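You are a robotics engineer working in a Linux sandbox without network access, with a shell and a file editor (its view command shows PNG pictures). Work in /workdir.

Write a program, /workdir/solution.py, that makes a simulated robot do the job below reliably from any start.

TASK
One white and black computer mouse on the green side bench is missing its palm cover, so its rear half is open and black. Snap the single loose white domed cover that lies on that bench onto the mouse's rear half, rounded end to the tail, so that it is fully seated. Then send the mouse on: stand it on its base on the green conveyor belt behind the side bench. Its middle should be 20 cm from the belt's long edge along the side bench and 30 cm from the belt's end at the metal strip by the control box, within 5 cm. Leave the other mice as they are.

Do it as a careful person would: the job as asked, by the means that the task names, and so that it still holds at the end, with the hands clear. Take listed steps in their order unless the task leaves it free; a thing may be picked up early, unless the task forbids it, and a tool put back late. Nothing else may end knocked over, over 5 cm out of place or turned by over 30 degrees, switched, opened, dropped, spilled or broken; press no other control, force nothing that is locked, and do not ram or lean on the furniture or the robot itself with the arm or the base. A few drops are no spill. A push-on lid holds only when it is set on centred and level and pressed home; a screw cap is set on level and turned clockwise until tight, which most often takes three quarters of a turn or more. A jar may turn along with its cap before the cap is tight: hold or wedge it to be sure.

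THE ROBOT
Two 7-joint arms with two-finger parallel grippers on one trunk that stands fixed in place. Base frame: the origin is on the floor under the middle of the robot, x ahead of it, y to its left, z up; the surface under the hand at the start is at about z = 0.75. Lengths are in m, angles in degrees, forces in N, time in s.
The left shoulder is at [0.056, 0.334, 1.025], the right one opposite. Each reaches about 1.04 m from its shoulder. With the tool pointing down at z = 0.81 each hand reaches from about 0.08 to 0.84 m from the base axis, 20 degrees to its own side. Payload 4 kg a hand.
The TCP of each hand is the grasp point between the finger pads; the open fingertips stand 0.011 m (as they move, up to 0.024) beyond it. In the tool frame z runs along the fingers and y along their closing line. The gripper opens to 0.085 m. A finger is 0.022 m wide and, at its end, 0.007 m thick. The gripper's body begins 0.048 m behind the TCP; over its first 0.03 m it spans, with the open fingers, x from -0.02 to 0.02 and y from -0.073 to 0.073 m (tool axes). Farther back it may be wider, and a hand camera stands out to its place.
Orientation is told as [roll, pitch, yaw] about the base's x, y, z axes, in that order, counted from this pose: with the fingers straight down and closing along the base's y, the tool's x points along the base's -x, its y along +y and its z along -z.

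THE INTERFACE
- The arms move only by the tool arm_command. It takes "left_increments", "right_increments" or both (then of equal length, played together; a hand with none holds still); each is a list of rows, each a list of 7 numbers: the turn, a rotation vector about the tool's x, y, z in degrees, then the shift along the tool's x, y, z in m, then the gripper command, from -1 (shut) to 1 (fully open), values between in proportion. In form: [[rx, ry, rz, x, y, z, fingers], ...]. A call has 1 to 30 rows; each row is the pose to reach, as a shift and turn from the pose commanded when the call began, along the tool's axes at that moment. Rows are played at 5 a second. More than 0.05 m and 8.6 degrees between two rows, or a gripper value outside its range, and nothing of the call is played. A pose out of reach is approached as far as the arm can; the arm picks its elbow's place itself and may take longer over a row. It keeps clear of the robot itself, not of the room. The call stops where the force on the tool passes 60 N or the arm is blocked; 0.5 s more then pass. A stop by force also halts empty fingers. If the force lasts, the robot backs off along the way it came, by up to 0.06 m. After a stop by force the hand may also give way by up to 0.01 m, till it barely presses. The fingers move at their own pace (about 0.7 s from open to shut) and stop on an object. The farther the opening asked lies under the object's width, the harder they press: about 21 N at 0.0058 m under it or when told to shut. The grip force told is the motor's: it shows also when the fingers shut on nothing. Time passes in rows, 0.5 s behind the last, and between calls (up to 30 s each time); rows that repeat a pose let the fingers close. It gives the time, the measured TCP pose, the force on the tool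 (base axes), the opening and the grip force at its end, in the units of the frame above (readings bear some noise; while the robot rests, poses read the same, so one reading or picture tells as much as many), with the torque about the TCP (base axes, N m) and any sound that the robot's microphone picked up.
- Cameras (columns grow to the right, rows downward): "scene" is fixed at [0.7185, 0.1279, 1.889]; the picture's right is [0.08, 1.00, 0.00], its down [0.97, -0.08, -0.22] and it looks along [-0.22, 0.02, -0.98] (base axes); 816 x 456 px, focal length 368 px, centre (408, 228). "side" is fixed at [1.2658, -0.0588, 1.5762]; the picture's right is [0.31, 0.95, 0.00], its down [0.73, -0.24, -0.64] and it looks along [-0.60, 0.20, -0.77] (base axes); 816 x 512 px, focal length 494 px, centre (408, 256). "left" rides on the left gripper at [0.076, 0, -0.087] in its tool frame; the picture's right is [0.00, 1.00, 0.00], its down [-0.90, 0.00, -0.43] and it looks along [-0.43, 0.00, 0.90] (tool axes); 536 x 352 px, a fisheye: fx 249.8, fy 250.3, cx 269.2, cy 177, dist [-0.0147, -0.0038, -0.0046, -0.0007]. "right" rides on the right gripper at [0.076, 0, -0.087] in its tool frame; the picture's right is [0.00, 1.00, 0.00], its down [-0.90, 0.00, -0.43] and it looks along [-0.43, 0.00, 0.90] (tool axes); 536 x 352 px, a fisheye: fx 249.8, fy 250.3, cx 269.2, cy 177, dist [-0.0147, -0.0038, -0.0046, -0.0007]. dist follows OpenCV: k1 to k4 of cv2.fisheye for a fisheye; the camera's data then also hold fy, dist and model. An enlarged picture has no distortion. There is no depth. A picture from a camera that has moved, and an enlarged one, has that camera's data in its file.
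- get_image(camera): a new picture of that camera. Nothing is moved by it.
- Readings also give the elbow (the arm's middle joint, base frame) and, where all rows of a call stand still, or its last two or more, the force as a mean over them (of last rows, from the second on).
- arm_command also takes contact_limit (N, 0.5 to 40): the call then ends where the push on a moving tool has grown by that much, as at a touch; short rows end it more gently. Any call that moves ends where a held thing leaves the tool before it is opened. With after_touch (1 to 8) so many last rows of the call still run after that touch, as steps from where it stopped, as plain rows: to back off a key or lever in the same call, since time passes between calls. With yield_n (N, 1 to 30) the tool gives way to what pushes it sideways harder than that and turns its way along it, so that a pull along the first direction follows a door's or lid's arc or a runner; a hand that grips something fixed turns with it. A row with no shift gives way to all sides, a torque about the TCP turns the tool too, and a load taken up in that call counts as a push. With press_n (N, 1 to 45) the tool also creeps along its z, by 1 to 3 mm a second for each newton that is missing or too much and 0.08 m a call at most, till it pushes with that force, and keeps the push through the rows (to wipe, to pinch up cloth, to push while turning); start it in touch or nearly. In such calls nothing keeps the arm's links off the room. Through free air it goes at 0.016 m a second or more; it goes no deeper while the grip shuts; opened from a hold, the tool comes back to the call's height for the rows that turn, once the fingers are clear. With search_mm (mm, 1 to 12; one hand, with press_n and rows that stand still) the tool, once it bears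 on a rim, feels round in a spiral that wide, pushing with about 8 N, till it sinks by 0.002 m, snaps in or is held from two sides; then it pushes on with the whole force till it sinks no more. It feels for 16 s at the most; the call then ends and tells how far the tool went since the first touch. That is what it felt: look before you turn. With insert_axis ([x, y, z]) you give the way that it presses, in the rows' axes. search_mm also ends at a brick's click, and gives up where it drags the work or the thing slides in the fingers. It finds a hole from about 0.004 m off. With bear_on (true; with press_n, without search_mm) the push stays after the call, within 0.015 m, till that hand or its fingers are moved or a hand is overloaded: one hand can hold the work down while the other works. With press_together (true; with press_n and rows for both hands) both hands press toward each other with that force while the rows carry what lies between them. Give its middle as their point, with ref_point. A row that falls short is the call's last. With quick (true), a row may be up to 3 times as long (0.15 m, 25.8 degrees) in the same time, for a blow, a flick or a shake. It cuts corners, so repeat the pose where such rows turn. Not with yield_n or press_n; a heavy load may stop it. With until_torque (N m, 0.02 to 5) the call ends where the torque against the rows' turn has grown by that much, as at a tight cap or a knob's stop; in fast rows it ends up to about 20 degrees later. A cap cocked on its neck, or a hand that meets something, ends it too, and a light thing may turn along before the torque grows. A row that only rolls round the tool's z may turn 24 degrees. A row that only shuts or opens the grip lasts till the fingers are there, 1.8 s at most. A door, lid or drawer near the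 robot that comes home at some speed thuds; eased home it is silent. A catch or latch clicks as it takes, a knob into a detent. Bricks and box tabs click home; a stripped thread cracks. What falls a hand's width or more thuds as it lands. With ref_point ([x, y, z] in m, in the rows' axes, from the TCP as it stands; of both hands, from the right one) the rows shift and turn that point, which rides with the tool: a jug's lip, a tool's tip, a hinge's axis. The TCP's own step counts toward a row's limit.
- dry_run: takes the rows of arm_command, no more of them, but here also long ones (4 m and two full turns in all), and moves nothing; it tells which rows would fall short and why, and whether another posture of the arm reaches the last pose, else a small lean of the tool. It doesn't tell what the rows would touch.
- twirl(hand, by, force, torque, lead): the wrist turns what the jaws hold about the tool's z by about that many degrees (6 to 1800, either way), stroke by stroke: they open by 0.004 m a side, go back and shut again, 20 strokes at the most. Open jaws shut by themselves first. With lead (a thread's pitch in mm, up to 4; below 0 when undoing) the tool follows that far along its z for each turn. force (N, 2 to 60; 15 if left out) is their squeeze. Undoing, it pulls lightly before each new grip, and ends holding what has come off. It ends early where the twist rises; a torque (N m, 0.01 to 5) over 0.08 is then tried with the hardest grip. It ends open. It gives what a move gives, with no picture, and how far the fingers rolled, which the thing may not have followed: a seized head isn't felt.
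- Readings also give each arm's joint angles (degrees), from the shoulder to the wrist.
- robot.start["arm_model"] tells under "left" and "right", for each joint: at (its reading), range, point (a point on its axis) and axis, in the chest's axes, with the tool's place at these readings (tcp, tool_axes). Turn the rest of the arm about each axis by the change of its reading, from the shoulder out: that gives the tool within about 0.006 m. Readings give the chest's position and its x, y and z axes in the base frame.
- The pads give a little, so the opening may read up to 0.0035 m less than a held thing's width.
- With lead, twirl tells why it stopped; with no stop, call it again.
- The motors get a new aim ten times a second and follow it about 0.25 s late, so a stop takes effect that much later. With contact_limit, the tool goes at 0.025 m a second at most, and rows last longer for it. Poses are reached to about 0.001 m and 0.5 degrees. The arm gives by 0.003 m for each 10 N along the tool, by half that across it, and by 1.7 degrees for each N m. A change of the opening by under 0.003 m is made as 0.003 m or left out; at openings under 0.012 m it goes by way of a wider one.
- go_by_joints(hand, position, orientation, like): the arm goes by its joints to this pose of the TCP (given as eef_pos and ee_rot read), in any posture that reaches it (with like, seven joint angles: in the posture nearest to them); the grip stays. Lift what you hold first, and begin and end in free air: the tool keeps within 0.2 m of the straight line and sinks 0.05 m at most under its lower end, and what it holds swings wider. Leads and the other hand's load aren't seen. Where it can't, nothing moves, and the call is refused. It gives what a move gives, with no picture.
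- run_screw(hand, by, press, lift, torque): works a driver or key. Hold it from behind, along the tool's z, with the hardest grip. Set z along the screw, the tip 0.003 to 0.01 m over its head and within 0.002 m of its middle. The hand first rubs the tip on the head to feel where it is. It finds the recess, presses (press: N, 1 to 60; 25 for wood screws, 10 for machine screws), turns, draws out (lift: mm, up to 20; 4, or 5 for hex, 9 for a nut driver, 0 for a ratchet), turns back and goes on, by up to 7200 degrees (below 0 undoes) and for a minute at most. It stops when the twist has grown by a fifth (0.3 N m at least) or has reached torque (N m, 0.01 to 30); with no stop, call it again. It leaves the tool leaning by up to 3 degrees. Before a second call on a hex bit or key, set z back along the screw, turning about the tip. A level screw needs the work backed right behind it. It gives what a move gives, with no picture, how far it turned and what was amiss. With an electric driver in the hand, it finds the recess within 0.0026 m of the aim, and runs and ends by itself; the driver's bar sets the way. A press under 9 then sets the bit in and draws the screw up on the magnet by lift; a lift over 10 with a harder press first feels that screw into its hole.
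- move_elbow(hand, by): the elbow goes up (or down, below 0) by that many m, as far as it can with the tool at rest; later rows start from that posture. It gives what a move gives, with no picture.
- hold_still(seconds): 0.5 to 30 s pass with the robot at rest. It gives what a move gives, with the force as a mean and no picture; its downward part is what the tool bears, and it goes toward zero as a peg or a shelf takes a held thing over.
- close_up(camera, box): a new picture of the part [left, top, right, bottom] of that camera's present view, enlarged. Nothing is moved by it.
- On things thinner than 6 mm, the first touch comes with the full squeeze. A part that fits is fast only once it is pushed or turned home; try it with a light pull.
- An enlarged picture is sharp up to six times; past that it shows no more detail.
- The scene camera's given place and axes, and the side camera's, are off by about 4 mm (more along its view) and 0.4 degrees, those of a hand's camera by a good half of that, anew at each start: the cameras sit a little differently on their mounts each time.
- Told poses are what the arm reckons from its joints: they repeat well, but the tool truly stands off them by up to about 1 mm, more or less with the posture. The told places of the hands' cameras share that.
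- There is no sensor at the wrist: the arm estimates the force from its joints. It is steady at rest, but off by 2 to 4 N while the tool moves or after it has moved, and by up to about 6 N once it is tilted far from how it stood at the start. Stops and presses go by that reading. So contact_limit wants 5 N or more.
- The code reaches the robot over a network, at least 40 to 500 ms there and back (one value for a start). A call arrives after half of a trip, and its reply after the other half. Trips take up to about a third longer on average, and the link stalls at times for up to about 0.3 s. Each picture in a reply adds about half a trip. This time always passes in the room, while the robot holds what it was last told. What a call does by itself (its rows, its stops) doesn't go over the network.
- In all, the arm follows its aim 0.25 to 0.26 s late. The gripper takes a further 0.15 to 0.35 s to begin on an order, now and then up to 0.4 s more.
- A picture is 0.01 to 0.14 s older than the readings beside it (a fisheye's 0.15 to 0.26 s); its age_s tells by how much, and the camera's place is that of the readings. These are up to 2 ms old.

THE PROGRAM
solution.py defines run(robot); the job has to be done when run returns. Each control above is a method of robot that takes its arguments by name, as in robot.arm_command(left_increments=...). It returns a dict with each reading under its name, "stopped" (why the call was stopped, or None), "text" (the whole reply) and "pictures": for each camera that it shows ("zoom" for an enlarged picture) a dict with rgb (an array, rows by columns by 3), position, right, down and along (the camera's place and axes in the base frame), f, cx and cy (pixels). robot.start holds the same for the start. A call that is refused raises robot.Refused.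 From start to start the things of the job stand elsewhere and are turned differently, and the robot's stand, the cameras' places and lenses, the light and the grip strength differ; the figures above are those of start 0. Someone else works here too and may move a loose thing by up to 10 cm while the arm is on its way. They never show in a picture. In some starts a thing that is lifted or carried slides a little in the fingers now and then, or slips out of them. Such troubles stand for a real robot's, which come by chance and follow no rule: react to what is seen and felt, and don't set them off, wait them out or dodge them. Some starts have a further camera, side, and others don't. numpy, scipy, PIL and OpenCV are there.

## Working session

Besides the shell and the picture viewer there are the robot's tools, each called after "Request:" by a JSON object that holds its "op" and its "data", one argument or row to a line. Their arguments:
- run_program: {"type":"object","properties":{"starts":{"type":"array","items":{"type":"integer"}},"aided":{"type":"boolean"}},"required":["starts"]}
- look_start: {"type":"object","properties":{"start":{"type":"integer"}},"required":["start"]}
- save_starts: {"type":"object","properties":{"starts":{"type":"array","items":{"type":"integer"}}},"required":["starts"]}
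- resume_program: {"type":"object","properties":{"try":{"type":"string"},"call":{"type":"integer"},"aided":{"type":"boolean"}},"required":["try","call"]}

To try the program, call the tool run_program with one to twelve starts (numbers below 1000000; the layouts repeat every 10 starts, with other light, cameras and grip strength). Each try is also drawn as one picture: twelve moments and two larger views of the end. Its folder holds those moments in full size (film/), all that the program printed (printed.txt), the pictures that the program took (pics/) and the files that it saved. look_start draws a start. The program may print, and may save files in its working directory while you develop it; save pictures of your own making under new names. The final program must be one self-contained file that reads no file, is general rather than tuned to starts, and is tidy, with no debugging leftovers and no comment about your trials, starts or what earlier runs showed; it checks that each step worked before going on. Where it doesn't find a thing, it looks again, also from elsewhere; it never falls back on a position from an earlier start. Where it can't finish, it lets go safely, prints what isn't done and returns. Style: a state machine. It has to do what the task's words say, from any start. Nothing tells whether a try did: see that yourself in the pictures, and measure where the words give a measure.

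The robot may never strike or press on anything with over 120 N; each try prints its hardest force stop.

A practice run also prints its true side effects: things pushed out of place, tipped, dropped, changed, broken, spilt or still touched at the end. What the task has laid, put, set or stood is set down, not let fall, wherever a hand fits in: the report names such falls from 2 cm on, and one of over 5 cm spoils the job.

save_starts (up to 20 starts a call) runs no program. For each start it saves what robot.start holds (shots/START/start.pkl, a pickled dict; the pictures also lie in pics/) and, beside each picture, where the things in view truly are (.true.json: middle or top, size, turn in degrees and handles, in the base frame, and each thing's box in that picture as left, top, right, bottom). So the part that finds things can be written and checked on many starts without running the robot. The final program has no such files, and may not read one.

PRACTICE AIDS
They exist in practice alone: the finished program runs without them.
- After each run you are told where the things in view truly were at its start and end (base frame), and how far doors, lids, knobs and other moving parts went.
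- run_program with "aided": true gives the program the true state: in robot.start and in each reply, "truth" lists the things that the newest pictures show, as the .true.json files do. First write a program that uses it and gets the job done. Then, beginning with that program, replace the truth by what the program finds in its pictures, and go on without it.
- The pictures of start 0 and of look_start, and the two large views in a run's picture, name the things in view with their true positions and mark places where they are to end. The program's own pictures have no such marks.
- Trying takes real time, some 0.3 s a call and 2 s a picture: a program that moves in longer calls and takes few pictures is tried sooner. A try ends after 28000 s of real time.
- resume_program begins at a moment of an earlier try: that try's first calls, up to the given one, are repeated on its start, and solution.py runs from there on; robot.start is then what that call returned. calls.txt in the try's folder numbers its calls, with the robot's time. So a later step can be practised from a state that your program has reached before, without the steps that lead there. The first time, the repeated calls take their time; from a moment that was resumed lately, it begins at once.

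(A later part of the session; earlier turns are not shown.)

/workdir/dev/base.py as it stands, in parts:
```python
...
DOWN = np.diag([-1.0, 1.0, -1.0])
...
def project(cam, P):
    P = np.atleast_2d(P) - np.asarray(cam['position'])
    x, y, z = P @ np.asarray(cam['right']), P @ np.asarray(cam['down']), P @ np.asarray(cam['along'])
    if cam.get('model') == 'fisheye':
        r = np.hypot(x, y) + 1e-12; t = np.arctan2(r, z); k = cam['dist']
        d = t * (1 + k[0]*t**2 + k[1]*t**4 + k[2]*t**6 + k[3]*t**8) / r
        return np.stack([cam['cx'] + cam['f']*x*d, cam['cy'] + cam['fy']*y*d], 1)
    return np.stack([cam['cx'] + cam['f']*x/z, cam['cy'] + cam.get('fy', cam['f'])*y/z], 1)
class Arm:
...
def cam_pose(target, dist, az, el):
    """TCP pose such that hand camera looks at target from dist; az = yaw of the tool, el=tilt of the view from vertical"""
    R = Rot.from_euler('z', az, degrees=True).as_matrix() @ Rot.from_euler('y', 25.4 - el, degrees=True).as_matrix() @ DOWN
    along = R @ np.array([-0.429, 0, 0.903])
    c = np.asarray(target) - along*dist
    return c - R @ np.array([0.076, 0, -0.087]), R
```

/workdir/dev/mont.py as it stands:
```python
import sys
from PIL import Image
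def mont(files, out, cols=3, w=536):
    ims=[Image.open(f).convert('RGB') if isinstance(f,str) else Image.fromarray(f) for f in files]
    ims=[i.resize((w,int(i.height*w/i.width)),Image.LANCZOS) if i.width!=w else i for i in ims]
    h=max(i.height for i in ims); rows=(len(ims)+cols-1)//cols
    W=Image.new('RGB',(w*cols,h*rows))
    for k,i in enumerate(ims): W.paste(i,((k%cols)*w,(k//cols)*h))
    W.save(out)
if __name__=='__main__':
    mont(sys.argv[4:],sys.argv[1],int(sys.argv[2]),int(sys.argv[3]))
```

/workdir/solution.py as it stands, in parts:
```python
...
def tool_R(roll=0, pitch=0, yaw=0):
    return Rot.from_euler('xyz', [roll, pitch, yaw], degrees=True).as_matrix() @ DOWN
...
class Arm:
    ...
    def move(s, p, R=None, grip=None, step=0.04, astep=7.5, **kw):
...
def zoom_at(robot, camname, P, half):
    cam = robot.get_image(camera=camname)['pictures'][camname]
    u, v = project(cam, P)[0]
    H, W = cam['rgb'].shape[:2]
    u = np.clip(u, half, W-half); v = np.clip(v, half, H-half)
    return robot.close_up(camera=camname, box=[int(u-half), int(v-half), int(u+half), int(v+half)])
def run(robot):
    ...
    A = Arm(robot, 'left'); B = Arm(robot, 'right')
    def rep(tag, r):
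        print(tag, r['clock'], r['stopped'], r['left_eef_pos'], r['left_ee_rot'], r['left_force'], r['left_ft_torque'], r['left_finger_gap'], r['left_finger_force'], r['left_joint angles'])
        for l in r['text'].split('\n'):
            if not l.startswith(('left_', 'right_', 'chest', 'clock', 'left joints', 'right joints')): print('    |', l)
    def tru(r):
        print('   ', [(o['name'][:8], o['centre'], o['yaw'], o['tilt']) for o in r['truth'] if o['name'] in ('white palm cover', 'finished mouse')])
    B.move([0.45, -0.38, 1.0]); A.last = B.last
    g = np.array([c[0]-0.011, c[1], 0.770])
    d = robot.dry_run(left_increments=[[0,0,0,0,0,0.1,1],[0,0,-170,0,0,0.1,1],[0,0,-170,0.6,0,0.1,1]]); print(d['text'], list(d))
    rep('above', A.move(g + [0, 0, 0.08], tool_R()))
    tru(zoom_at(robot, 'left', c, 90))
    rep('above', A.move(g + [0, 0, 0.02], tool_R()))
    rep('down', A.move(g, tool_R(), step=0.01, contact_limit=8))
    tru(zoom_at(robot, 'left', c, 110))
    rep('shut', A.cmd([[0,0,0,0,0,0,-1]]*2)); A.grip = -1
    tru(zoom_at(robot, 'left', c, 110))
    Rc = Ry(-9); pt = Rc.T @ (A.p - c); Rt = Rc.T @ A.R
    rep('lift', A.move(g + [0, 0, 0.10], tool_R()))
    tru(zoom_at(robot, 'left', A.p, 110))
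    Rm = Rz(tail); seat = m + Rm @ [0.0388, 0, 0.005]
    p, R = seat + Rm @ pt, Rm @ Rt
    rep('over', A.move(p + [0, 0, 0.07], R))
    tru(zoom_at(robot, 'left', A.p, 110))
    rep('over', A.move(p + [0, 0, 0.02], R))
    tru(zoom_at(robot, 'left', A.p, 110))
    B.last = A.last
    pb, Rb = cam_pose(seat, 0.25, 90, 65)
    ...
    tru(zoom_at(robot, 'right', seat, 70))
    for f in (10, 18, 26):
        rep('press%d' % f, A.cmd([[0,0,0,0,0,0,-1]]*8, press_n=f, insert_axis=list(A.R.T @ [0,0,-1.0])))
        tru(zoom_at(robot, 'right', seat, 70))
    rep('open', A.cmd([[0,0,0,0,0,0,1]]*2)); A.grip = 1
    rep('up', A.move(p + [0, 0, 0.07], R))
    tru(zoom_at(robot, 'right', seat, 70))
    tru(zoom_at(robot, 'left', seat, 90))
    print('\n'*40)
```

```bash
cd /workdir; head -22 runs/004_start0/printed.txt | cut -c1-230; python3 dev/mont.py /tmp/m.png 4 400 $(ls runs/004_start0/pics/*zoom*.png | head -8)
```

```text
left hand would fall short: row 3 (row 3: the arm would meet the robot's body; short by 0.31 m and 0.0 degrees; another posture of the arm reaches the last pose) ['stopped', 'text', 'left hand would fall short', 'truth', 'pictures
above 4.7 None [0.4292, -0.0303, 0.8497] [-0.1, 0.1, 0.1] [0.2, 1.2, -1.0] [-0.32, 0.15, -0.01] 0.0853 0.0 [16.9, 49.9, -49.8, 87.0, 41.0, 62.6, 103.9]
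    [('finished', [0.476, 0.127, 0.769], 75.0, 0), ('white pa', [0.44, -0.03, 0.762], -90.0, 9), ('finished', [0.688, -0.013, 0.772], -105.0, 0), ('white pa', [0.726, -0.023, 0.777], -105.0, 0)]
above 6.0 None [0.429, -0.0295, 0.7893] [0.1, -0.2, 0.1] [0.5, 1.5, -0.5] [-0.29, 0.14, -0.08] 0.0853 0.1 [18.8, 54.4, -45.8, 90.0, 45.3, 55.6, 100.5]
down 7.3 None [0.4289, -0.03, 0.7713] [0.1, -0.2, 0.1] [0.6, 2.5, 0.1] [-0.45, 0.33, 0.15] 0.0853 0.0 [19.4, 56.0, -44.5, 90.5, 46.6, 53.5, 99.6]
    [('finished', [0.476, 0.127, 0.769], 75.0, 0), ('white pa', [0.44, -0.03, 0.762], -90.0, 9), ('finished', [0.688, -0.013, 0.772], -105.0, 0)]
shut 9.7 None [0.4291, -0.0302, 0.7715] [0.1, 0.0, 0.0] [-0.6, 2.2, 3.7] [-0.25, 0.14, 0.05] 0.0643 20.8 [19.2, 56.1, -44.7, 90.2, 46.4, 53.8, 99.9]
    [('finished', [0.476, 0.127, 0.769], 75.0, 0), ('white pa', [0.44, -0.03, 0.762], -90.0, 9), ('finished', [0.688, -0.013, 0.772], -105.0, 0)]
lift 11.1 None [0.4287, -0.0293, 0.8697] [0.0, 0.0, 0.0] [-0.7, 1.8, -0.8] [-0.32, -0.07, -0.11] 0.0643 20.8 [16.3, 48.6, -51.4, 85.8, 40.2, 65.3, 104.6]
    [('finished', [0.476, 0.127, 0.769], 75.0, 0), ('white pa', [0.439, -0.029, 0.86], -90.0, 9), ('finished', [0.688, -0.013, 0.772], -105.0, 0)]
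over 16.7 stopped in row 23 (left hand): the held thing left the tool; the commanded pose is now the measured one [0.449, 0.1345, 0.8546] [0.4, 9.1, 164.9] [-0.8, 1.5, -0.5] [-0.36, -0.04, -0.13] 0.034 1.8 [23.1, 26.6, -6.1, 113.8
    | stopped in row 23 (left hand): the held thing left the tool; the commanded pose is now the measured one
    [('finished', [0.476, 0.127, 0.769], 75.0, 0), ('white pa', [0.369, 0.134, 0.765], 125.0, 173), ('finished', [0.688, -0.013, 0.772], -105.0, 0), ('white pa', [0.726, -0.023, 0.777], -105.0, 0)]
over 18.0 None [0.4473, 0.135, 0.8041] [0.4, 9.0, 164.9] [1.2, -0.2, 0.4] [-0.06, 0.2, -0.03] 0.0 16.3 [24.7, 32.6, -4.0, 116.8, 10.1, 22.2, -21.9]
    [('finished', [0.476, 0.127, 0.769], 75.0, 0), ('white pa', [0.374, 0.134, 0.76], 126.0, 156), ('finished', [0.688, -0.013, 0.772], -105.0, 0), ('white pa', [0.726, -0.023, 0.777], -105.0, 0)]
    [('finished', [0.476, 0.127, 0.769], 75.0, 0), ('white pa', [0.374, 0.134, 0.76], 126.0, 156), ('finished', [0.688, -0.013, 0.772], -105.0, 0)]
touch 24.5 stopped in row 4 (left hand): the force on the tool changed by as much as was asked; the commanded pose now lies on the row's line, as far along as the tool got [0.4472, 0.1344, 0.8032] [-0.1, 9.0, 164.8] [0.1, 0.3, 0.6
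    | stopped in row 4 (left hand): the force on the tool changed by as much as was asked; the commanded pose now lies on the row's line, as far along as the tool got
expected [0.44753732 0.13483361 0.78508817]
    [('finished', [0.476, 0.127, 0.769], 75.0, 0), ('white pa', [0.374, 0.134, 0.76], 126.0, 156), ('finished', [0.688, -0.013, 0.772], -105.0, 0)]
press10 26.9 None [0.4472, 0.1347, 0.8032] [-0.1, 9.1, 164.9] [-2.0, 2.2, 10.7] [-0.23, 0.34, -0.06] 0.0 11.1 [25.7, 32.7, -3.2, 116.8, 10.4, 22.1, -22.6]
    [('finished', [0.476, 0.127, 0.769], 75.0, 0), ('white pa', [0.374, 0.134, 0.76], 126.0, 156), ('finished', [0.688, -0.013, 0.772], -105.0, 0)]
```

View /tmp/m.png

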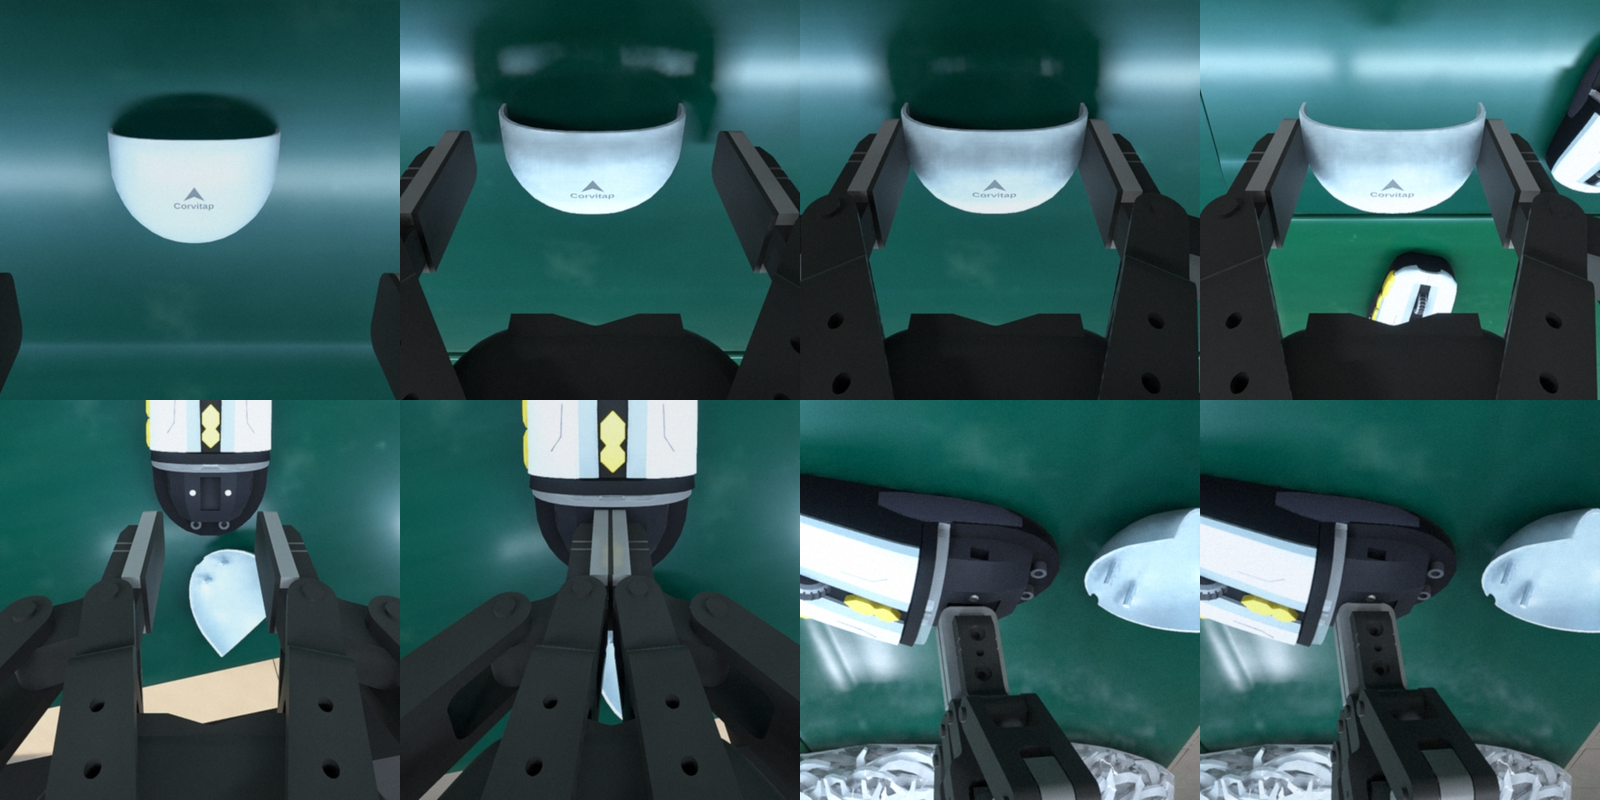

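```bash
cd /workdir; ls runs/004_start0/pics/ | grep zoom.png | head -5; python3 - <<'EOF'
import glob,json,numpy as np
from PIL import Image
fs=sorted(glob.glob('runs/004_start0/pics/*zoom.png'))
W=Image.new('RGB',(1500,600))
for k,f in enumerate(fs[1:4]):
    im=Image.open(f); print(im.size,open(f[:-3]+'json').read())
    W.paste(im.crop((70,110,195,260)).resize((500,600),Image.BICUBIC),(k*500,0))
W.save('/tmp/m.png')
EOF
```

```text
005_zoom.png
010_zoom.png
013_zoom.png
017_zoom.png
021_zoom.png
(536, 536) {"position": [0.352, -0.0322, 0.8575], "right": [-0.002, 1.0, 0.0019], "down": [0.9014, 0.0009, 0.4329], "along": [0.4329, 0.0026, -0.9014], "f": 452.6, "cx": 259.5, "cy": 98.3, "age_s": 0.188}
(536, 536) {"position": [0.3524, -0.032, 0.8583], "right": [-0.0009, 1.0, 0.0017], "down": [0.9036, 0.0001, 0.4284], "along": [0.4284, 0.0019, -0.9036], "f": 452.6, "cx": 259.5, "cy": 98.3, "age_s": 0.206}
(536, 536) {"position": [0.3521, -0.0314, 0.9562], "right": [-0.0004, 1.0, 0.0018], "down": [0.9033, -0.0004, 0.4292], "along": [0.4292, 0.0019, -0.9033], "f": 452.4, "cx": 256.6, "cy": 98.1, "age_s": 0.203}
```

View /tmp/m.png

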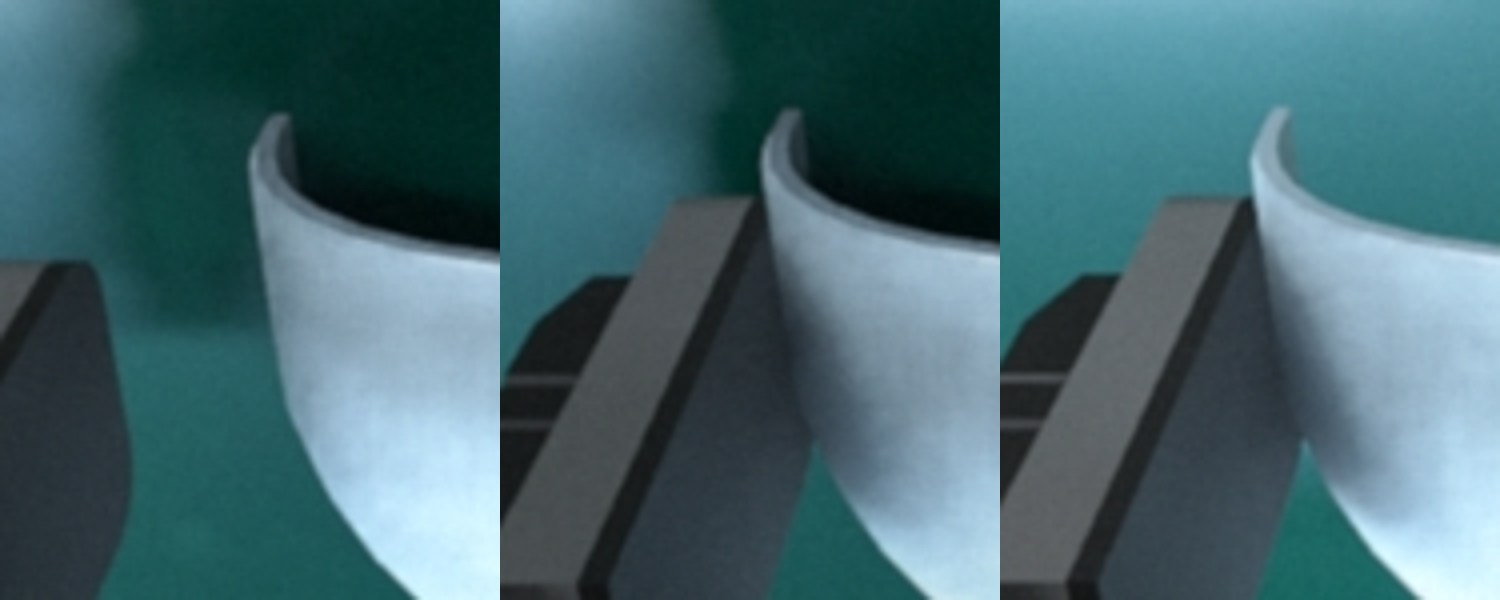

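```bash
cd /workdir; python3 - <<'EOF'
s=open('solution.py').read()
s=s.replace("""    d = robot.dry_run""","""    for gr in (1, 0.8, 0.55):
        A.move([0.40, 0.04-0.16, 0.79], tool_R(), grip=gr); A.move([0.40, -0.12, 0.775], tool_R())
        rep('bench %g' % gr, A.move([0.40, -0.12, 0.755], tool_R(), step=0.001, contact_limit=6))
        A.move([0.40, -0.12, 0.83], tool_R())
    A.grip = 1
    #d = robot.dry_run""")
s=s.replace("g = np.array([c[0]-0.011, c[1], 0.770])","g = np.array([c[0]-0.012, c[1], 0.7665])")
s=s.replace("""    rep('lift', A.move(g + [0, 0, 0.10], tool_R()))
""","""    rep('lift', A.move(g + [0, 0, 0.01], tool_R()))
    A.last = robot.hold_still(seconds=10); rep('held', A.last)
    tru(zoom_at(robot, 'left', A.p, 110))
    rep('lift', A.move(g + [0, 0, 0.10], tool_R()))
""")
s=s.replace("    print('\\n'*40)\n","    print(' \\n'*900)\n")
open('solution.py','w').write(s)
EOF
```

```text
(no output)
```

Request:
{"op": "run_program", "data": {
  "starts": [0],
  "aided": true
}}

```text
start 0: the program ran to its end; ended at 69 s after 58 calls; force stops 0; side effects: none; picture: runs/005_start0/film.png
truly, at the start (base frame, m): finished mouse middle [0.476, 0.127, 0.769], turned 75.0 degrees; conveyor belt top [0.83, 0.25, 0.753], turned -90.0 degrees; frosted light guide middle [0.615, -0.215, 0.757], turned -81.0 degrees; frosted light guide middle [0.63, -0.238, 0.759], turned 0.0 degrees; frosted light guide middle [0.645, -0.239, 0.758], turned -134.0 degrees; frosted light guide middle [0.643, -0.225, 0.752], turned -157.0 degrees; frosted light guide middle [0.655, -0.264, 0.77], turned -180.0 degrees; frosted light guide middle [0.648, -0.251, 0.76], turned -110.0 degrees; frosted light guide middle [0.656, -0.268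, 0.761], turned -111.0 degrees; frosted light guide middle [0.67, -0.252, 0.767], turned 52.0 degrees; white palm cover middle [0.44, -0.03, 0.762], turned -90.0 degrees; frosted light guide middle [0.662, -0.274, 0.754], turned -131.0 degrees; frosted light guide middle [0.67, -0.275, 0.762], turned -8.0 degrees; frosted light guide middle [0.7, -0.242, 0.766], turned -148.0 degrees; frosted light guide middle [0.687, -0.265, 0.763], turned 95.0 degrees; frosted light guide middle [0.7, -0.247, 0.767], turned 64.0 degrees
truly, at the end (base frame, m): finished mouse middle [0.476, 0.127, 0.769], turned 75.0 degrees; conveyor belt top [0.83, 0.25, 0.753], turned -90.0 degrees; white palm cover middle [0.439, 0.137, 0.779], turned 75.0 degrees; frosted light guide middle [0.466, 0.13, 0.778], turned 75.0 degrees; yellow speed button middle [0.485, 0.125, 0.784], slid to -0.0 (shut 0.0, open 0.001); yellow thumb button middle [0.496, 0.154, 0.772], slid to -0.0 (shut 0.0, open 0.001); left mouse button middle [0.506, 0.138, 0.777], turned to -0.0 degrees (shut 0.0, open 1.0); right mouse button middle [0.497, 0.103, 0.777], turned to -0.0 degrees (shut 0.0, open 1.0); scroll wheel middle [0.509, 0.118, 0.774], turned to 0.0 degrees (shut 0.0, open 360.0); scroll wheel middle [0.655, -0.004, 0.777], turned to -0.0 degrees (shut 0.0, open 360.0); left mouse button middle [0.658, -0.024, 0.78], turned to -0.0 degrees (shut 0.0, open 1.0); right mouse button middle [0.668, 0.011, 0.78], turned to -0.0 degrees (shut 0.0, open 1.0); yellow speed button middle [0.679, -0.011, 0.787], slid to -0.0 (shut 0.0, open 0.001); finished mouse middle [0.688, -0.013, 0.772], turned -105.0 degrees; frosted light guide middle [0.699, -0.016, 0.781], turned -105.0 degrees; white palm cover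 middle [0.726, -0.023, 0.777], turned -105.0 degrees
truly, parts that move: yellow speed button slides from 0 (shut) to 1 (open) mm: -0 at the start, -0 to -0 on the way, -0 at the end; left mouse button turns from 0 (shut) to 1 (open) degrees: -0 at the start, -0 to -0 on the way, -0 at the end; scroll wheel turns from 0 (shut) to 360 (open) degrees: -0 at the start, -0 to -0 on the way, -0 at the end; right mouse button turns from 0 (shut) to 1 (open) degrees: -0 at the start, -0 to -0 on the way, -0 at the end; scroll wheel turns from 0 (shut) to 360 (open) degrees: -0 at the start, -0 to -0 on the way, 0 at the end; left mouse button turns from 0 (shut) to 1 (open) degrees: -0 at the start, -0 to -0 on the way, -0 at the end; left mouse button turns from 0 (shut) to 1 (open) degrees: -0 at the start, -0 to -0 on the way, -0 at the end; scroll wheel turns from 0 (shut) to 360 (open) degrees: -0 at the start, -0 to -0 on the way, -0 at the end
, 0)]
open 68.0 None [0.4506, 0.1334, 0.7808] [0.1, 9.5, 165.2] [-0.5, 0.5, -1.0] [-0.13, -0.18, 0.05] 0.0853 0.0 [27.8, 35.7, -0.2, 117.5, 7.3, 17.6, -20.0]
up 69.0 None [0.4472, 0.135, 0.8377] [-0.1, 8.1, 165.1] [0.7, 2.4, -2.1] [-0.42, 0.21, -0.11] 0.0853 0.1 [26.3, 28.6, -2.2, 114.2, 6.1, 29.5, -18.5]
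    [('finished', [0.476, 0.127, 0.769], 75.0, 0), ('white pa', [0.439, 0.137, 0.779], 75.0, 11), ('finished', [0.688, -0.013, 0.772], -105.0, 0), ('white pa', [0.726, -0.023, 0.777], -105.0, 0)]
    [('finished', [0.476, 0.127, 0.769], 75.0, 0), ('white pa', [0.439, 0.137, 0.779], 75.0, 11), ('finished', [0.688, -0.013, 0.772], -105.0, 0), ('white pa', [0.726, -0.023, 0.777], -105.0, 0)]
```

```bash
cd /workdir; grep -v '^ $' runs/005_start0/printed.txt | sed -e "s/, ('finished', \[0.688.*//" -e 's/stopped in row \([0-9]*\) (left hand): the force[^[]*/STOP\1 /' | grep -v '|' | cut -c1-150; python3 dev/mont.py /tmp/m.png 4 400 $(ls runs/005_start0/pics/*zoom*.png | tail -n +3)
```

```text
bench 1 10.2 STOP17 [0.4004, -0.1197, 0.7604] [-0.1, 0.1, 0.1] [0.2, 2.1, 1.9] [-0.31, -0.03, -0.02] 0.0853 0.1 [30.9, 60.9, -43.6, 79.2, 45.2, 57.8, 
bench 0.8 17.6 STOP17 [0.4004, -0.1206, 0.7639] [0.0, 0.1, 0.1] [-0.2, 3.3, 1.9] [-0.47, 0.11, -0.03] 0.0765 0.0 [31.2, 60.5, -43.2, 78.9, 44.5, 58.1,
bench 0.55 23.9 STOP13 [0.4004, -0.12, 0.7671] [0.2, -0.1, 0.0] [-0.9, 2.7, 0.9] [-0.27, -0.08, -0.13] 0.0664 0.0 [31.5, 60.0, -42.8, 78.9, 44.0, 58.3
above 26.1 None [0.4276, -0.0301, 0.8468] [0.1, 0.2, -0.1] [0.0, 1.4, -0.1] [-0.12, 0.02, -0.05] 0.0853 0.2 [18.0, 49.2, -47.6, 87.2, 39.4, 61.6, 105.
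    [('finished', [0.476, 0.127, 0.769], 75.0, 0), ('white pa', [0.44, -0.03, 0.762], -90.0, 9)
above 27.4 None [0.4281, -0.0302, 0.7861] [0.2, 0.1, 0.1] [-0.9, -1.0, 0.8] [0.23, 0.03, -0.18] 0.0853 0.0 [19.8, 54.1, -43.8, 89.8, 43.5, 54.7, 101.9
down 28.9 None [0.428, -0.03, 0.7663] [0.2, 0.1, 0.1] [1.6, 0.6, -1.4] [-0.09, 0.2, -0.07] 0.0853 0.0 [20.4, 55.7, -42.5, 90.4, 44.9, 52.3, 100.8]
    [('finished', [0.476, 0.127, 0.769], 75.0, 0), ('white pa', [0.44, -0.03, 0.762], -90.0, 9)
shut 31.3 None [0.4281, -0.0299, 0.7675] [-0.1, -0.2, 0.1] [1.2, 1.0, 0.3] [-0.09, 0.28, -0.22] 0.0656 20.8 [20.2, 55.4, -42.5, 90.9, 45.1, 51.8, 100.
    [('finished', [0.476, 0.127, 0.769], 75.0, 0), ('white pa', [0.44, -0.029, 0.762], -90.0, 8)
lift 32.3 None [0.4284, -0.0299, 0.7756] [-0.1, -0.1, 0.1] [1.4, 0.8, -1.9] [-0.16, 0.25, -0.2] 0.0656 20.7 [19.9, 54.8, -43.0, 90.6, 44.4, 52.8, 101.
held 42.9 None [0.4281, -0.0301, 0.7754] [-0.2, -0.1, 0.1] [1.2, 1.1, -2.0] [-0.19, 0.24, -0.19] 0.0656 21.1 [19.9, 54.8, -43.0, 90.6, 44.4, 52.7, 101
    [('finished', [0.476, 0.127, 0.769], 75.0, 0), ('white pa', [0.44, -0.029, 0.77], -90.0, 8)
lift 44.3 None [0.4283, -0.03, 0.8665] [0.2, 0.2, 0.1] [0.0, 1.1, -1.4] [-0.17, 0.14, 0.08] 0.0656 20.9 [17.8, 47.7, -48.2, 85.9, 37.8, 63.9, 106.1]
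    [('finished', [0.476, 0.127, 0.769], 75.0, 0), ('white pa', [0.44, -0.03, 0.861], -90.0, 8)
over 49.8 None [0.4503, 0.1336, 0.8515] [0.0, 9.0, 164.7] [-1.2, 0.6, -1.0] [-0.14, -0.16, -0.05] 0.0648 19.6 [26.0, 27.0, -2.5, 113.7, 6.2, 30.7, -18
    [('finished', [0.476, 0.127, 0.769], 75.0, 0), ('white pa', [0.442, 0.137, 0.843], 74.0, 3)
over 51.0 None [0.448, 0.1341, 0.8004] [-0.1, 8.7, 165.1] [-1.2, -0.3, -1.1] [-0.1, -0.04, -0.05] 0.0643 18.5 [27.3, 33.1, -1.0, 116.4, 7.0, 22.2, -19
    [('finished', [0.476, 0.127, 0.769], 75.0, 0), ('white pa', [0.44, 0.137, 0.79], 75.0, 5)
    [('finished', [0.476, 0.127, 0.769], 75.0, 0), ('white pa', [0.44, 0.137, 0.79], 75.0, 5)
touch 58.0 STOP5 [0.4486, 0.1339, 0.7961] [-0.1, 8.7, 165.2] [-1.3, 1.4, 1.1] [-0.32, -0.03, -0.09] 0.0643 18.5 [27.4, 33.7, -0.9, 116.5, 7.1, 21.5, -
expected [0.44901812 0.13412624 0.78129386]
    [('finished', [0.475, 0.127, 0.769], 75.0, 0), ('white pa', [0.441, 0.137, 0.786], 75.0, 5)
press10 60.5 None [0.4487, 0.1337, 0.7953] [0.0, 9.1, 165.1] [-3.1, 0.9, 10.1] [-0.3, -0.12, -0.14] 0.0643 19.4 [27.5, 33.8, -0.8, 116.9, 7.2, 20.7, -
    [('finished', [0.476, 0.127, 0.769], 75.0, 0), ('white pa', [0.441, 0.136, 0.784], 75.0, 2)
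press18 62.9 None [0.4494, 0.1336, 0.7889] [0.0, 9.4, 165.2] [-4.6, 1.6, 15.4] [-0.22, -0.32, 0.01] 0.0656 20.0 [27.8, 34.6, -0.4, 117.2, 7.3, 19.2, -
    [('finished', [0.476, 0.127, 0.769], 75.0, 0), ('white pa', [0.44, 0.137, 0.778], 75.0, 9)
press26 65.3 None [0.4507, 0.1336, 0.7802] [0.2, 9.5, 165.2] [-6.0, 3.7, 26.2] [-0.25, -0.21, 0.1] 0.0656 20.7 [27.6, 35.8, -0.4, 117.5, 7.3, 17.5, -1
    [('finished', [0.476, 0.127, 0.769], 75.0, 0), ('white pa', [0.44, 0.137, 0.778], 75.0, 10)
open 68.0 None [0.4506, 0.1334, 0.7808] [0.1, 9.5, 165.2] [-0.5, 0.5, -1.0] [-0.13, -0.18, 0.05] 0.0853 0.0 [27.8, 35.7, -0.2, 117.5, 7.3, 17.6, -20.0
up 69.0 None [0.4472, 0.135, 0.8377] [-0.1, 8.1, 165.1] [0.7, 2.4, -2.1] [-0.42, 0.21, -0.11] 0.0853 0.1 [26.3, 28.6, -2.2, 114.2, 6.1, 29.5, -18.5]
    [('finished', [0.476, 0.127, 0.769], 75.0, 0), ('white pa', [0.439, 0.137, 0.779], 75.0, 11)
    [('finished', [0.476, 0.127, 0.769], 75.0, 0), ('white pa', [0.439, 0.137, 0.779], 75.0, 11)
```

View /tmp/m.png

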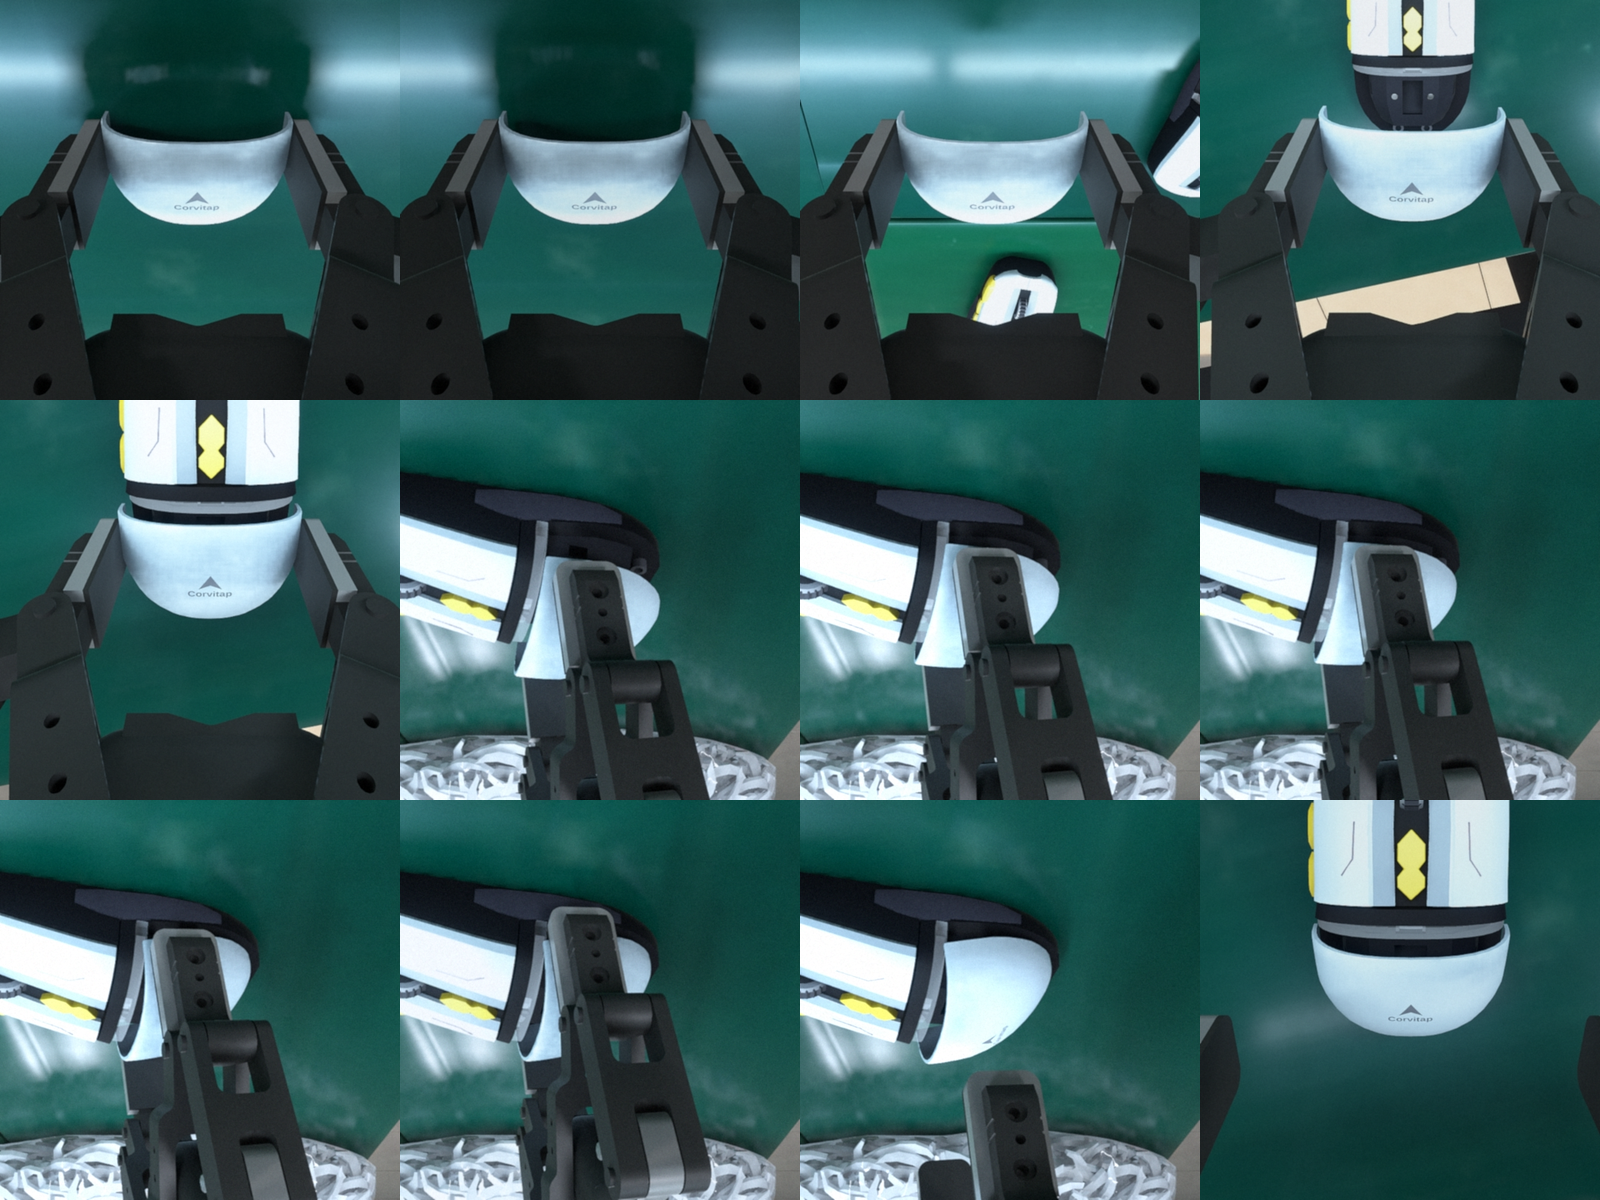

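```bash
cd /workdir; cat >> dev/base.py <<'EOF'
def Rz(a): return Rot.from_euler('z', a, degrees=True).as_matrix()
def Ry(a): return Rot.from_euler('y', a, degrees=True).as_matrix()
def zoom_at(robot, camname, P, half):
    cam = robot.get_image(camera=camname)['pictures'][camname]
    u, v = project(cam, P)[0]
    H, W = cam['rgb'].shape[:2]
    u = np.clip(u, half, W-half); v = np.clip(v, half, H-half)
    return robot.close_up(camera=camname, box=[int(u-half), int(v-half), int(u+half), int(v+half)])
def rpy(R): return [float(a) for a in Rot.from_matrix(R @ DOWN).as_euler('xyz', degrees=True)]
EOF
cat dev/base.py > solution.py; cat >> solution.py <<'EOF'
def run(robot):
    A = Arm(robot, 'left'); B = Arm(robot, 'right')
    B.move([0.40, -0.50, 1.05]); A.last = B.last
    cover = np.array([0.44, -0.03, 0.762]); mouse = np.array([0.476, 0.127, 0.772]); fin = np.array([0.688, -0.013, 0.775])
    out = []
    def look(name, t, dist, az, el, half):
        p, R = cam_pose(t, dist, az, el)
        try:
            A.move(A.p*[1,1,0] + [0,0,0.96])
            A.last = r = robot.go_by_joints(hand='left', position=[float(p[0]), float(p[1]), 0.96], orientation=rpy(R))
        except robot.Refused as e:
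            print(name, az, el, 'refused', e); return
        r = A.move(p, R); A.last = r = robot.hold_still(seconds=0.6)
        print(name, az, el, r['clock'], r['stopped'], (A.p-p).round(3), r['left_joint angles'])
        z = robot.close_up(camera='left', box=[269-half, 177-half, 269+half, 177+half])
        out.append(dict(name=name, az=az, el=el, cam=z['pictures']['zoom'], p=A.p, R=A.R))
    for az, el in [(0,0),(0,25),(0,45),(0,68),(45,50),(90,68),(90,35),(135,50),(180,55),(180,25),(180,0),(225,45),(270,50),(270,20),(315,50)]:
        look('cover', cover, 0.19, az, el, 52)
    for az, el in [(165,0),(165,20),(165,40),(165,55),(210,40),(255,30),(300,40),(345,20),(-15,50),(30,45),(75,62),(75,30),(120,45)]:
        look('mouse', mouse, 0.2, az, el, 84)
    for az, el in [(-15,10),(-15,30),(-15,50),(-60,45),(-105,55),(30,45),(75,60),(165,0)]:
        look('fin', fin, 0.2, az, el, 84)
    pickle.dump(out, open('views.pkl', 'wb'))
    print(' \n'*900)
EOF
```

```text
(no output)
```

Request:
{"op": "run_program", "data": {
  "starts": [0]
}}

```text
start 0: the program ran to its end; ended at 268 s after 169 calls; force stops 0; side effects: none; picture: runs/006_start0/film.png
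truly, at the start (base frame, m): finished mouse middle [0.476, 0.127, 0.769], turned 75.0 degrees; conveyor belt top [0.83, 0.25, 0.753], turned -90.0 degrees; frosted light guide middle [0.615, -0.215, 0.757], turned -81.0 degrees; frosted light guide middle [0.63, -0.238, 0.759], turned 0.0 degrees; frosted light guide middle [0.645, -0.239, 0.758], turned -134.0 degrees; frosted light guide middle [0.643, -0.225, 0.752], turned -157.0 degrees; frosted light guide middle [0.655, -0.264, 0.77], turned -180.0 degrees; frosted light guide middle [0.648, -0.251, 0.76], turned -110.0 degrees; frosted light guide middle [0.656, -0.268, 0.761], turned -111.0 degrees; frosted light guide middle [0.67, -0.252, 0.767], turned 52.0 degrees; white palm cover middle [0.44, -0.03, 0.762], turned -90.0 degrees; frosted light guide middle [0.662, -0.274, 0.754], turned -131.0 degrees; frosted light guide middle [0.67, -0.275, 0.762], turned -8.0 degrees; frosted light guide middle [0.7, -0.242, 0.766], turned -148.0 degrees; frosted light guide middle [0.687, -0.265, 0.763], turned 95.0 degrees; frosted light guide middle [0.7, -0.247, 0.767], turned 64.0 degrees
truly, at the end (base frame, m): finished mouse middle [0.476, 0.127, 0.769], turned 75.0 degrees; conveyor belt top [0.83, 0.25, 0.753], turned -90.0 degrees; yellow speed button middle [0.679, -0.011, 0.787], slid to -0.0 (shut 0.0, open 0.001); right mouse button middle [0.668, 0.011, 0.78], turned to -0.0 degrees (shut 0.0, open 1.0); left mouse button middle [0.658, -0.024, 0.78], turned to -0.0 degrees (shut 0.0, open 1.0); scroll wheel middle [0.655, -0.004, 0.777], turned to -0.0 degrees (shut 0.0, open 360.0); frosted light guide middle [0.699, -0.016, 0.781], turned -105.0 degrees; yellow thumb button middle [0.668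, -0.04, 0.775], slid to -0.0 (shut 0.0, open 0.001); finished mouse middle [0.688, -0.013, 0.772], turned -105.0 degrees; white palm cover middle [0.726, -0.023, 0.777], turned -105.0 degrees; right mouse button middle [0.496, 0.102, 0.777], turned to -0.0 degrees (shut 0.0, open 1.0); scroll wheel middle [0.509, 0.118, 0.774], turned to -0.0 degrees (shut 0.0, open 360.0); left mouse button middle [0.506, 0.138, 0.777], turned to -0.0 degrees (shut 0.0, open 1.0); yellow speed button middle [0.485, 0.125, 0.784], slid to -0.0 (shut 0.0, open 0.001); frosted light guide middle [0.615, -0.215, 0.757], turned -81.0 degrees; white palm cover middle [0.44, -0.03, 0.762], turned -90.0 degrees
truly, parts that move: yellow speed button slides from 0 (shut) to 1 (open) mm: -0 at the start, -0 to -0 on the way, -0 at the end; left mouse button turns from 0 (shut) to 1 (open) degrees: -0 at the start, -0 to -0 on the way, -0 at the end; scroll wheel turns from 0 (shut) to 360 (open) degrees: -0 at the start, -0 to -0 on the way, -0 at the end; right mouse button turns from 0 (shut) to 1 (open) degrees: -0 at the start, -0 to -0 on the way, -0 at the end; yellow thumb button slides from 0 (shut) to 1 (open) mm: -0 at the start, -0 to -0 on the way, -0 at the end; left mouse button turns from 0 (shut) to 1 (open) degrees: -0 at the start, -0 to -0 on the way, -0 at the end; scroll wheel turns from 0 (shut) to 360 (open) degrees: -0 at the start, -0 to -0 on the way, -0 at the end; right mouse button turns from 0 (shut) to 1 (open) degrees: -0 at the start, -0 to -0 on the way, -0 at the end
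.     0.001  0.001] [46.8, 49.9, 26.1, 72.0, -9.2, 78.3, 36.9]
fin -15 10 refused it found no way there; nothing moved
fin -15 30 211.7 None [-0.     0.001  0.001] [16.7, 66.8, -49.8, 39.4, 47.2, 81.8, 149.2]
fin -15 50 218.5 None [-0.001 -0.     0.   ] [20.6, 46.5, -21.8, 82.1, 41.0, 35.8, 132.4]
fin -60 45 236.2 None [-0.  0.  0.] [33.5, 50.8, 25.3, 69.0, -40.6, 54.3, -117.5]
fin -105 55 242.7 None [-0.    -0.     0.001] [10.7, 67.7, -4.4, 34.1, -25.5, 80.8, -82.7]
fin 30 45 257.8 None [0.    0.    0.001] [34.3, 58.3, -13.7, 50.7, 32.7, 68.3, 97.6]
fin 75 60 refused it found no way there; nothing moved
fin 165 0 268.2 None [-0.001  0.001  0.   ] [50.2, 47.9, 32.7, 80.4, -29.7, 34.4, 4.3]
```

```bash
cd /workdir; ls runs/006_start0; grep -c refused runs/006_start0/printed.txt; grep refused runs/006_start0/printed.txt | cut -c1-60; python3 - <<'EOF'
import pickle,sys
sys.path.insert(0,'dev')
from mont import mont
V=pickle.load(open('runs/006_start0/views.pkl','rb'))
print([(i,v['name'],v['az'],v['el']) for i,v in enumerate(V)])
mont([v['cam']['rgb'] for v in V],'/tmp/m.png',7,260)
EOF
```

```text
calls.txt
film
film.png
pics
printed.txt
solution.py
views.pkl
4
cover 90 68 refused it found no way there; nothing moved
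cover 135 50 refused it found no way there; nothing moved
fin -15 10 refused it found no way there; nothing moved
fin 75 60 refused it found no way there; nothing moved
[(0, 'cover', 0, 0), (1, 'cover', 0, 25), (2, 'cover', 0, 45), (3, 'cover', 0, 68), (4, 'cover', 45, 50), (5, 'cover', 90, 35), (6, 'cover', 180, 55), (7, 'cover', 180, 25), (8, 'cover', 180, 0), (9, 'cover', 225, 45), (10, 'cover', 270, 50), (11, 'cover', 270, 20), (12, 'cover', 315, 50), (13, 'mouse', 165, 0), (14, 'mouse', 165, 20), (15, 'mouse', 165, 40), (16, 'mouse', 165, 55), (17, 'mouse', 210, 40), (18, 'mouse', 255, 30), (19, 'mouse', 300, 40), (20, 'mouse', 345, 20), (21, 'mouse', -15, 50), (22, 'mouse', 30, 45), (23, 'mouse', 75, 62), (24, 'mouse', 75, 30), (25, 'mouse', 120, 45), (26, 'fin', -15, 30), (27, 'fin', -15, 50), (28, 'fin', -60, 45), (29, 'fin', -105, 55), (30, 'fin', 30, 45), (31, 'fin', 165, 0)]
```

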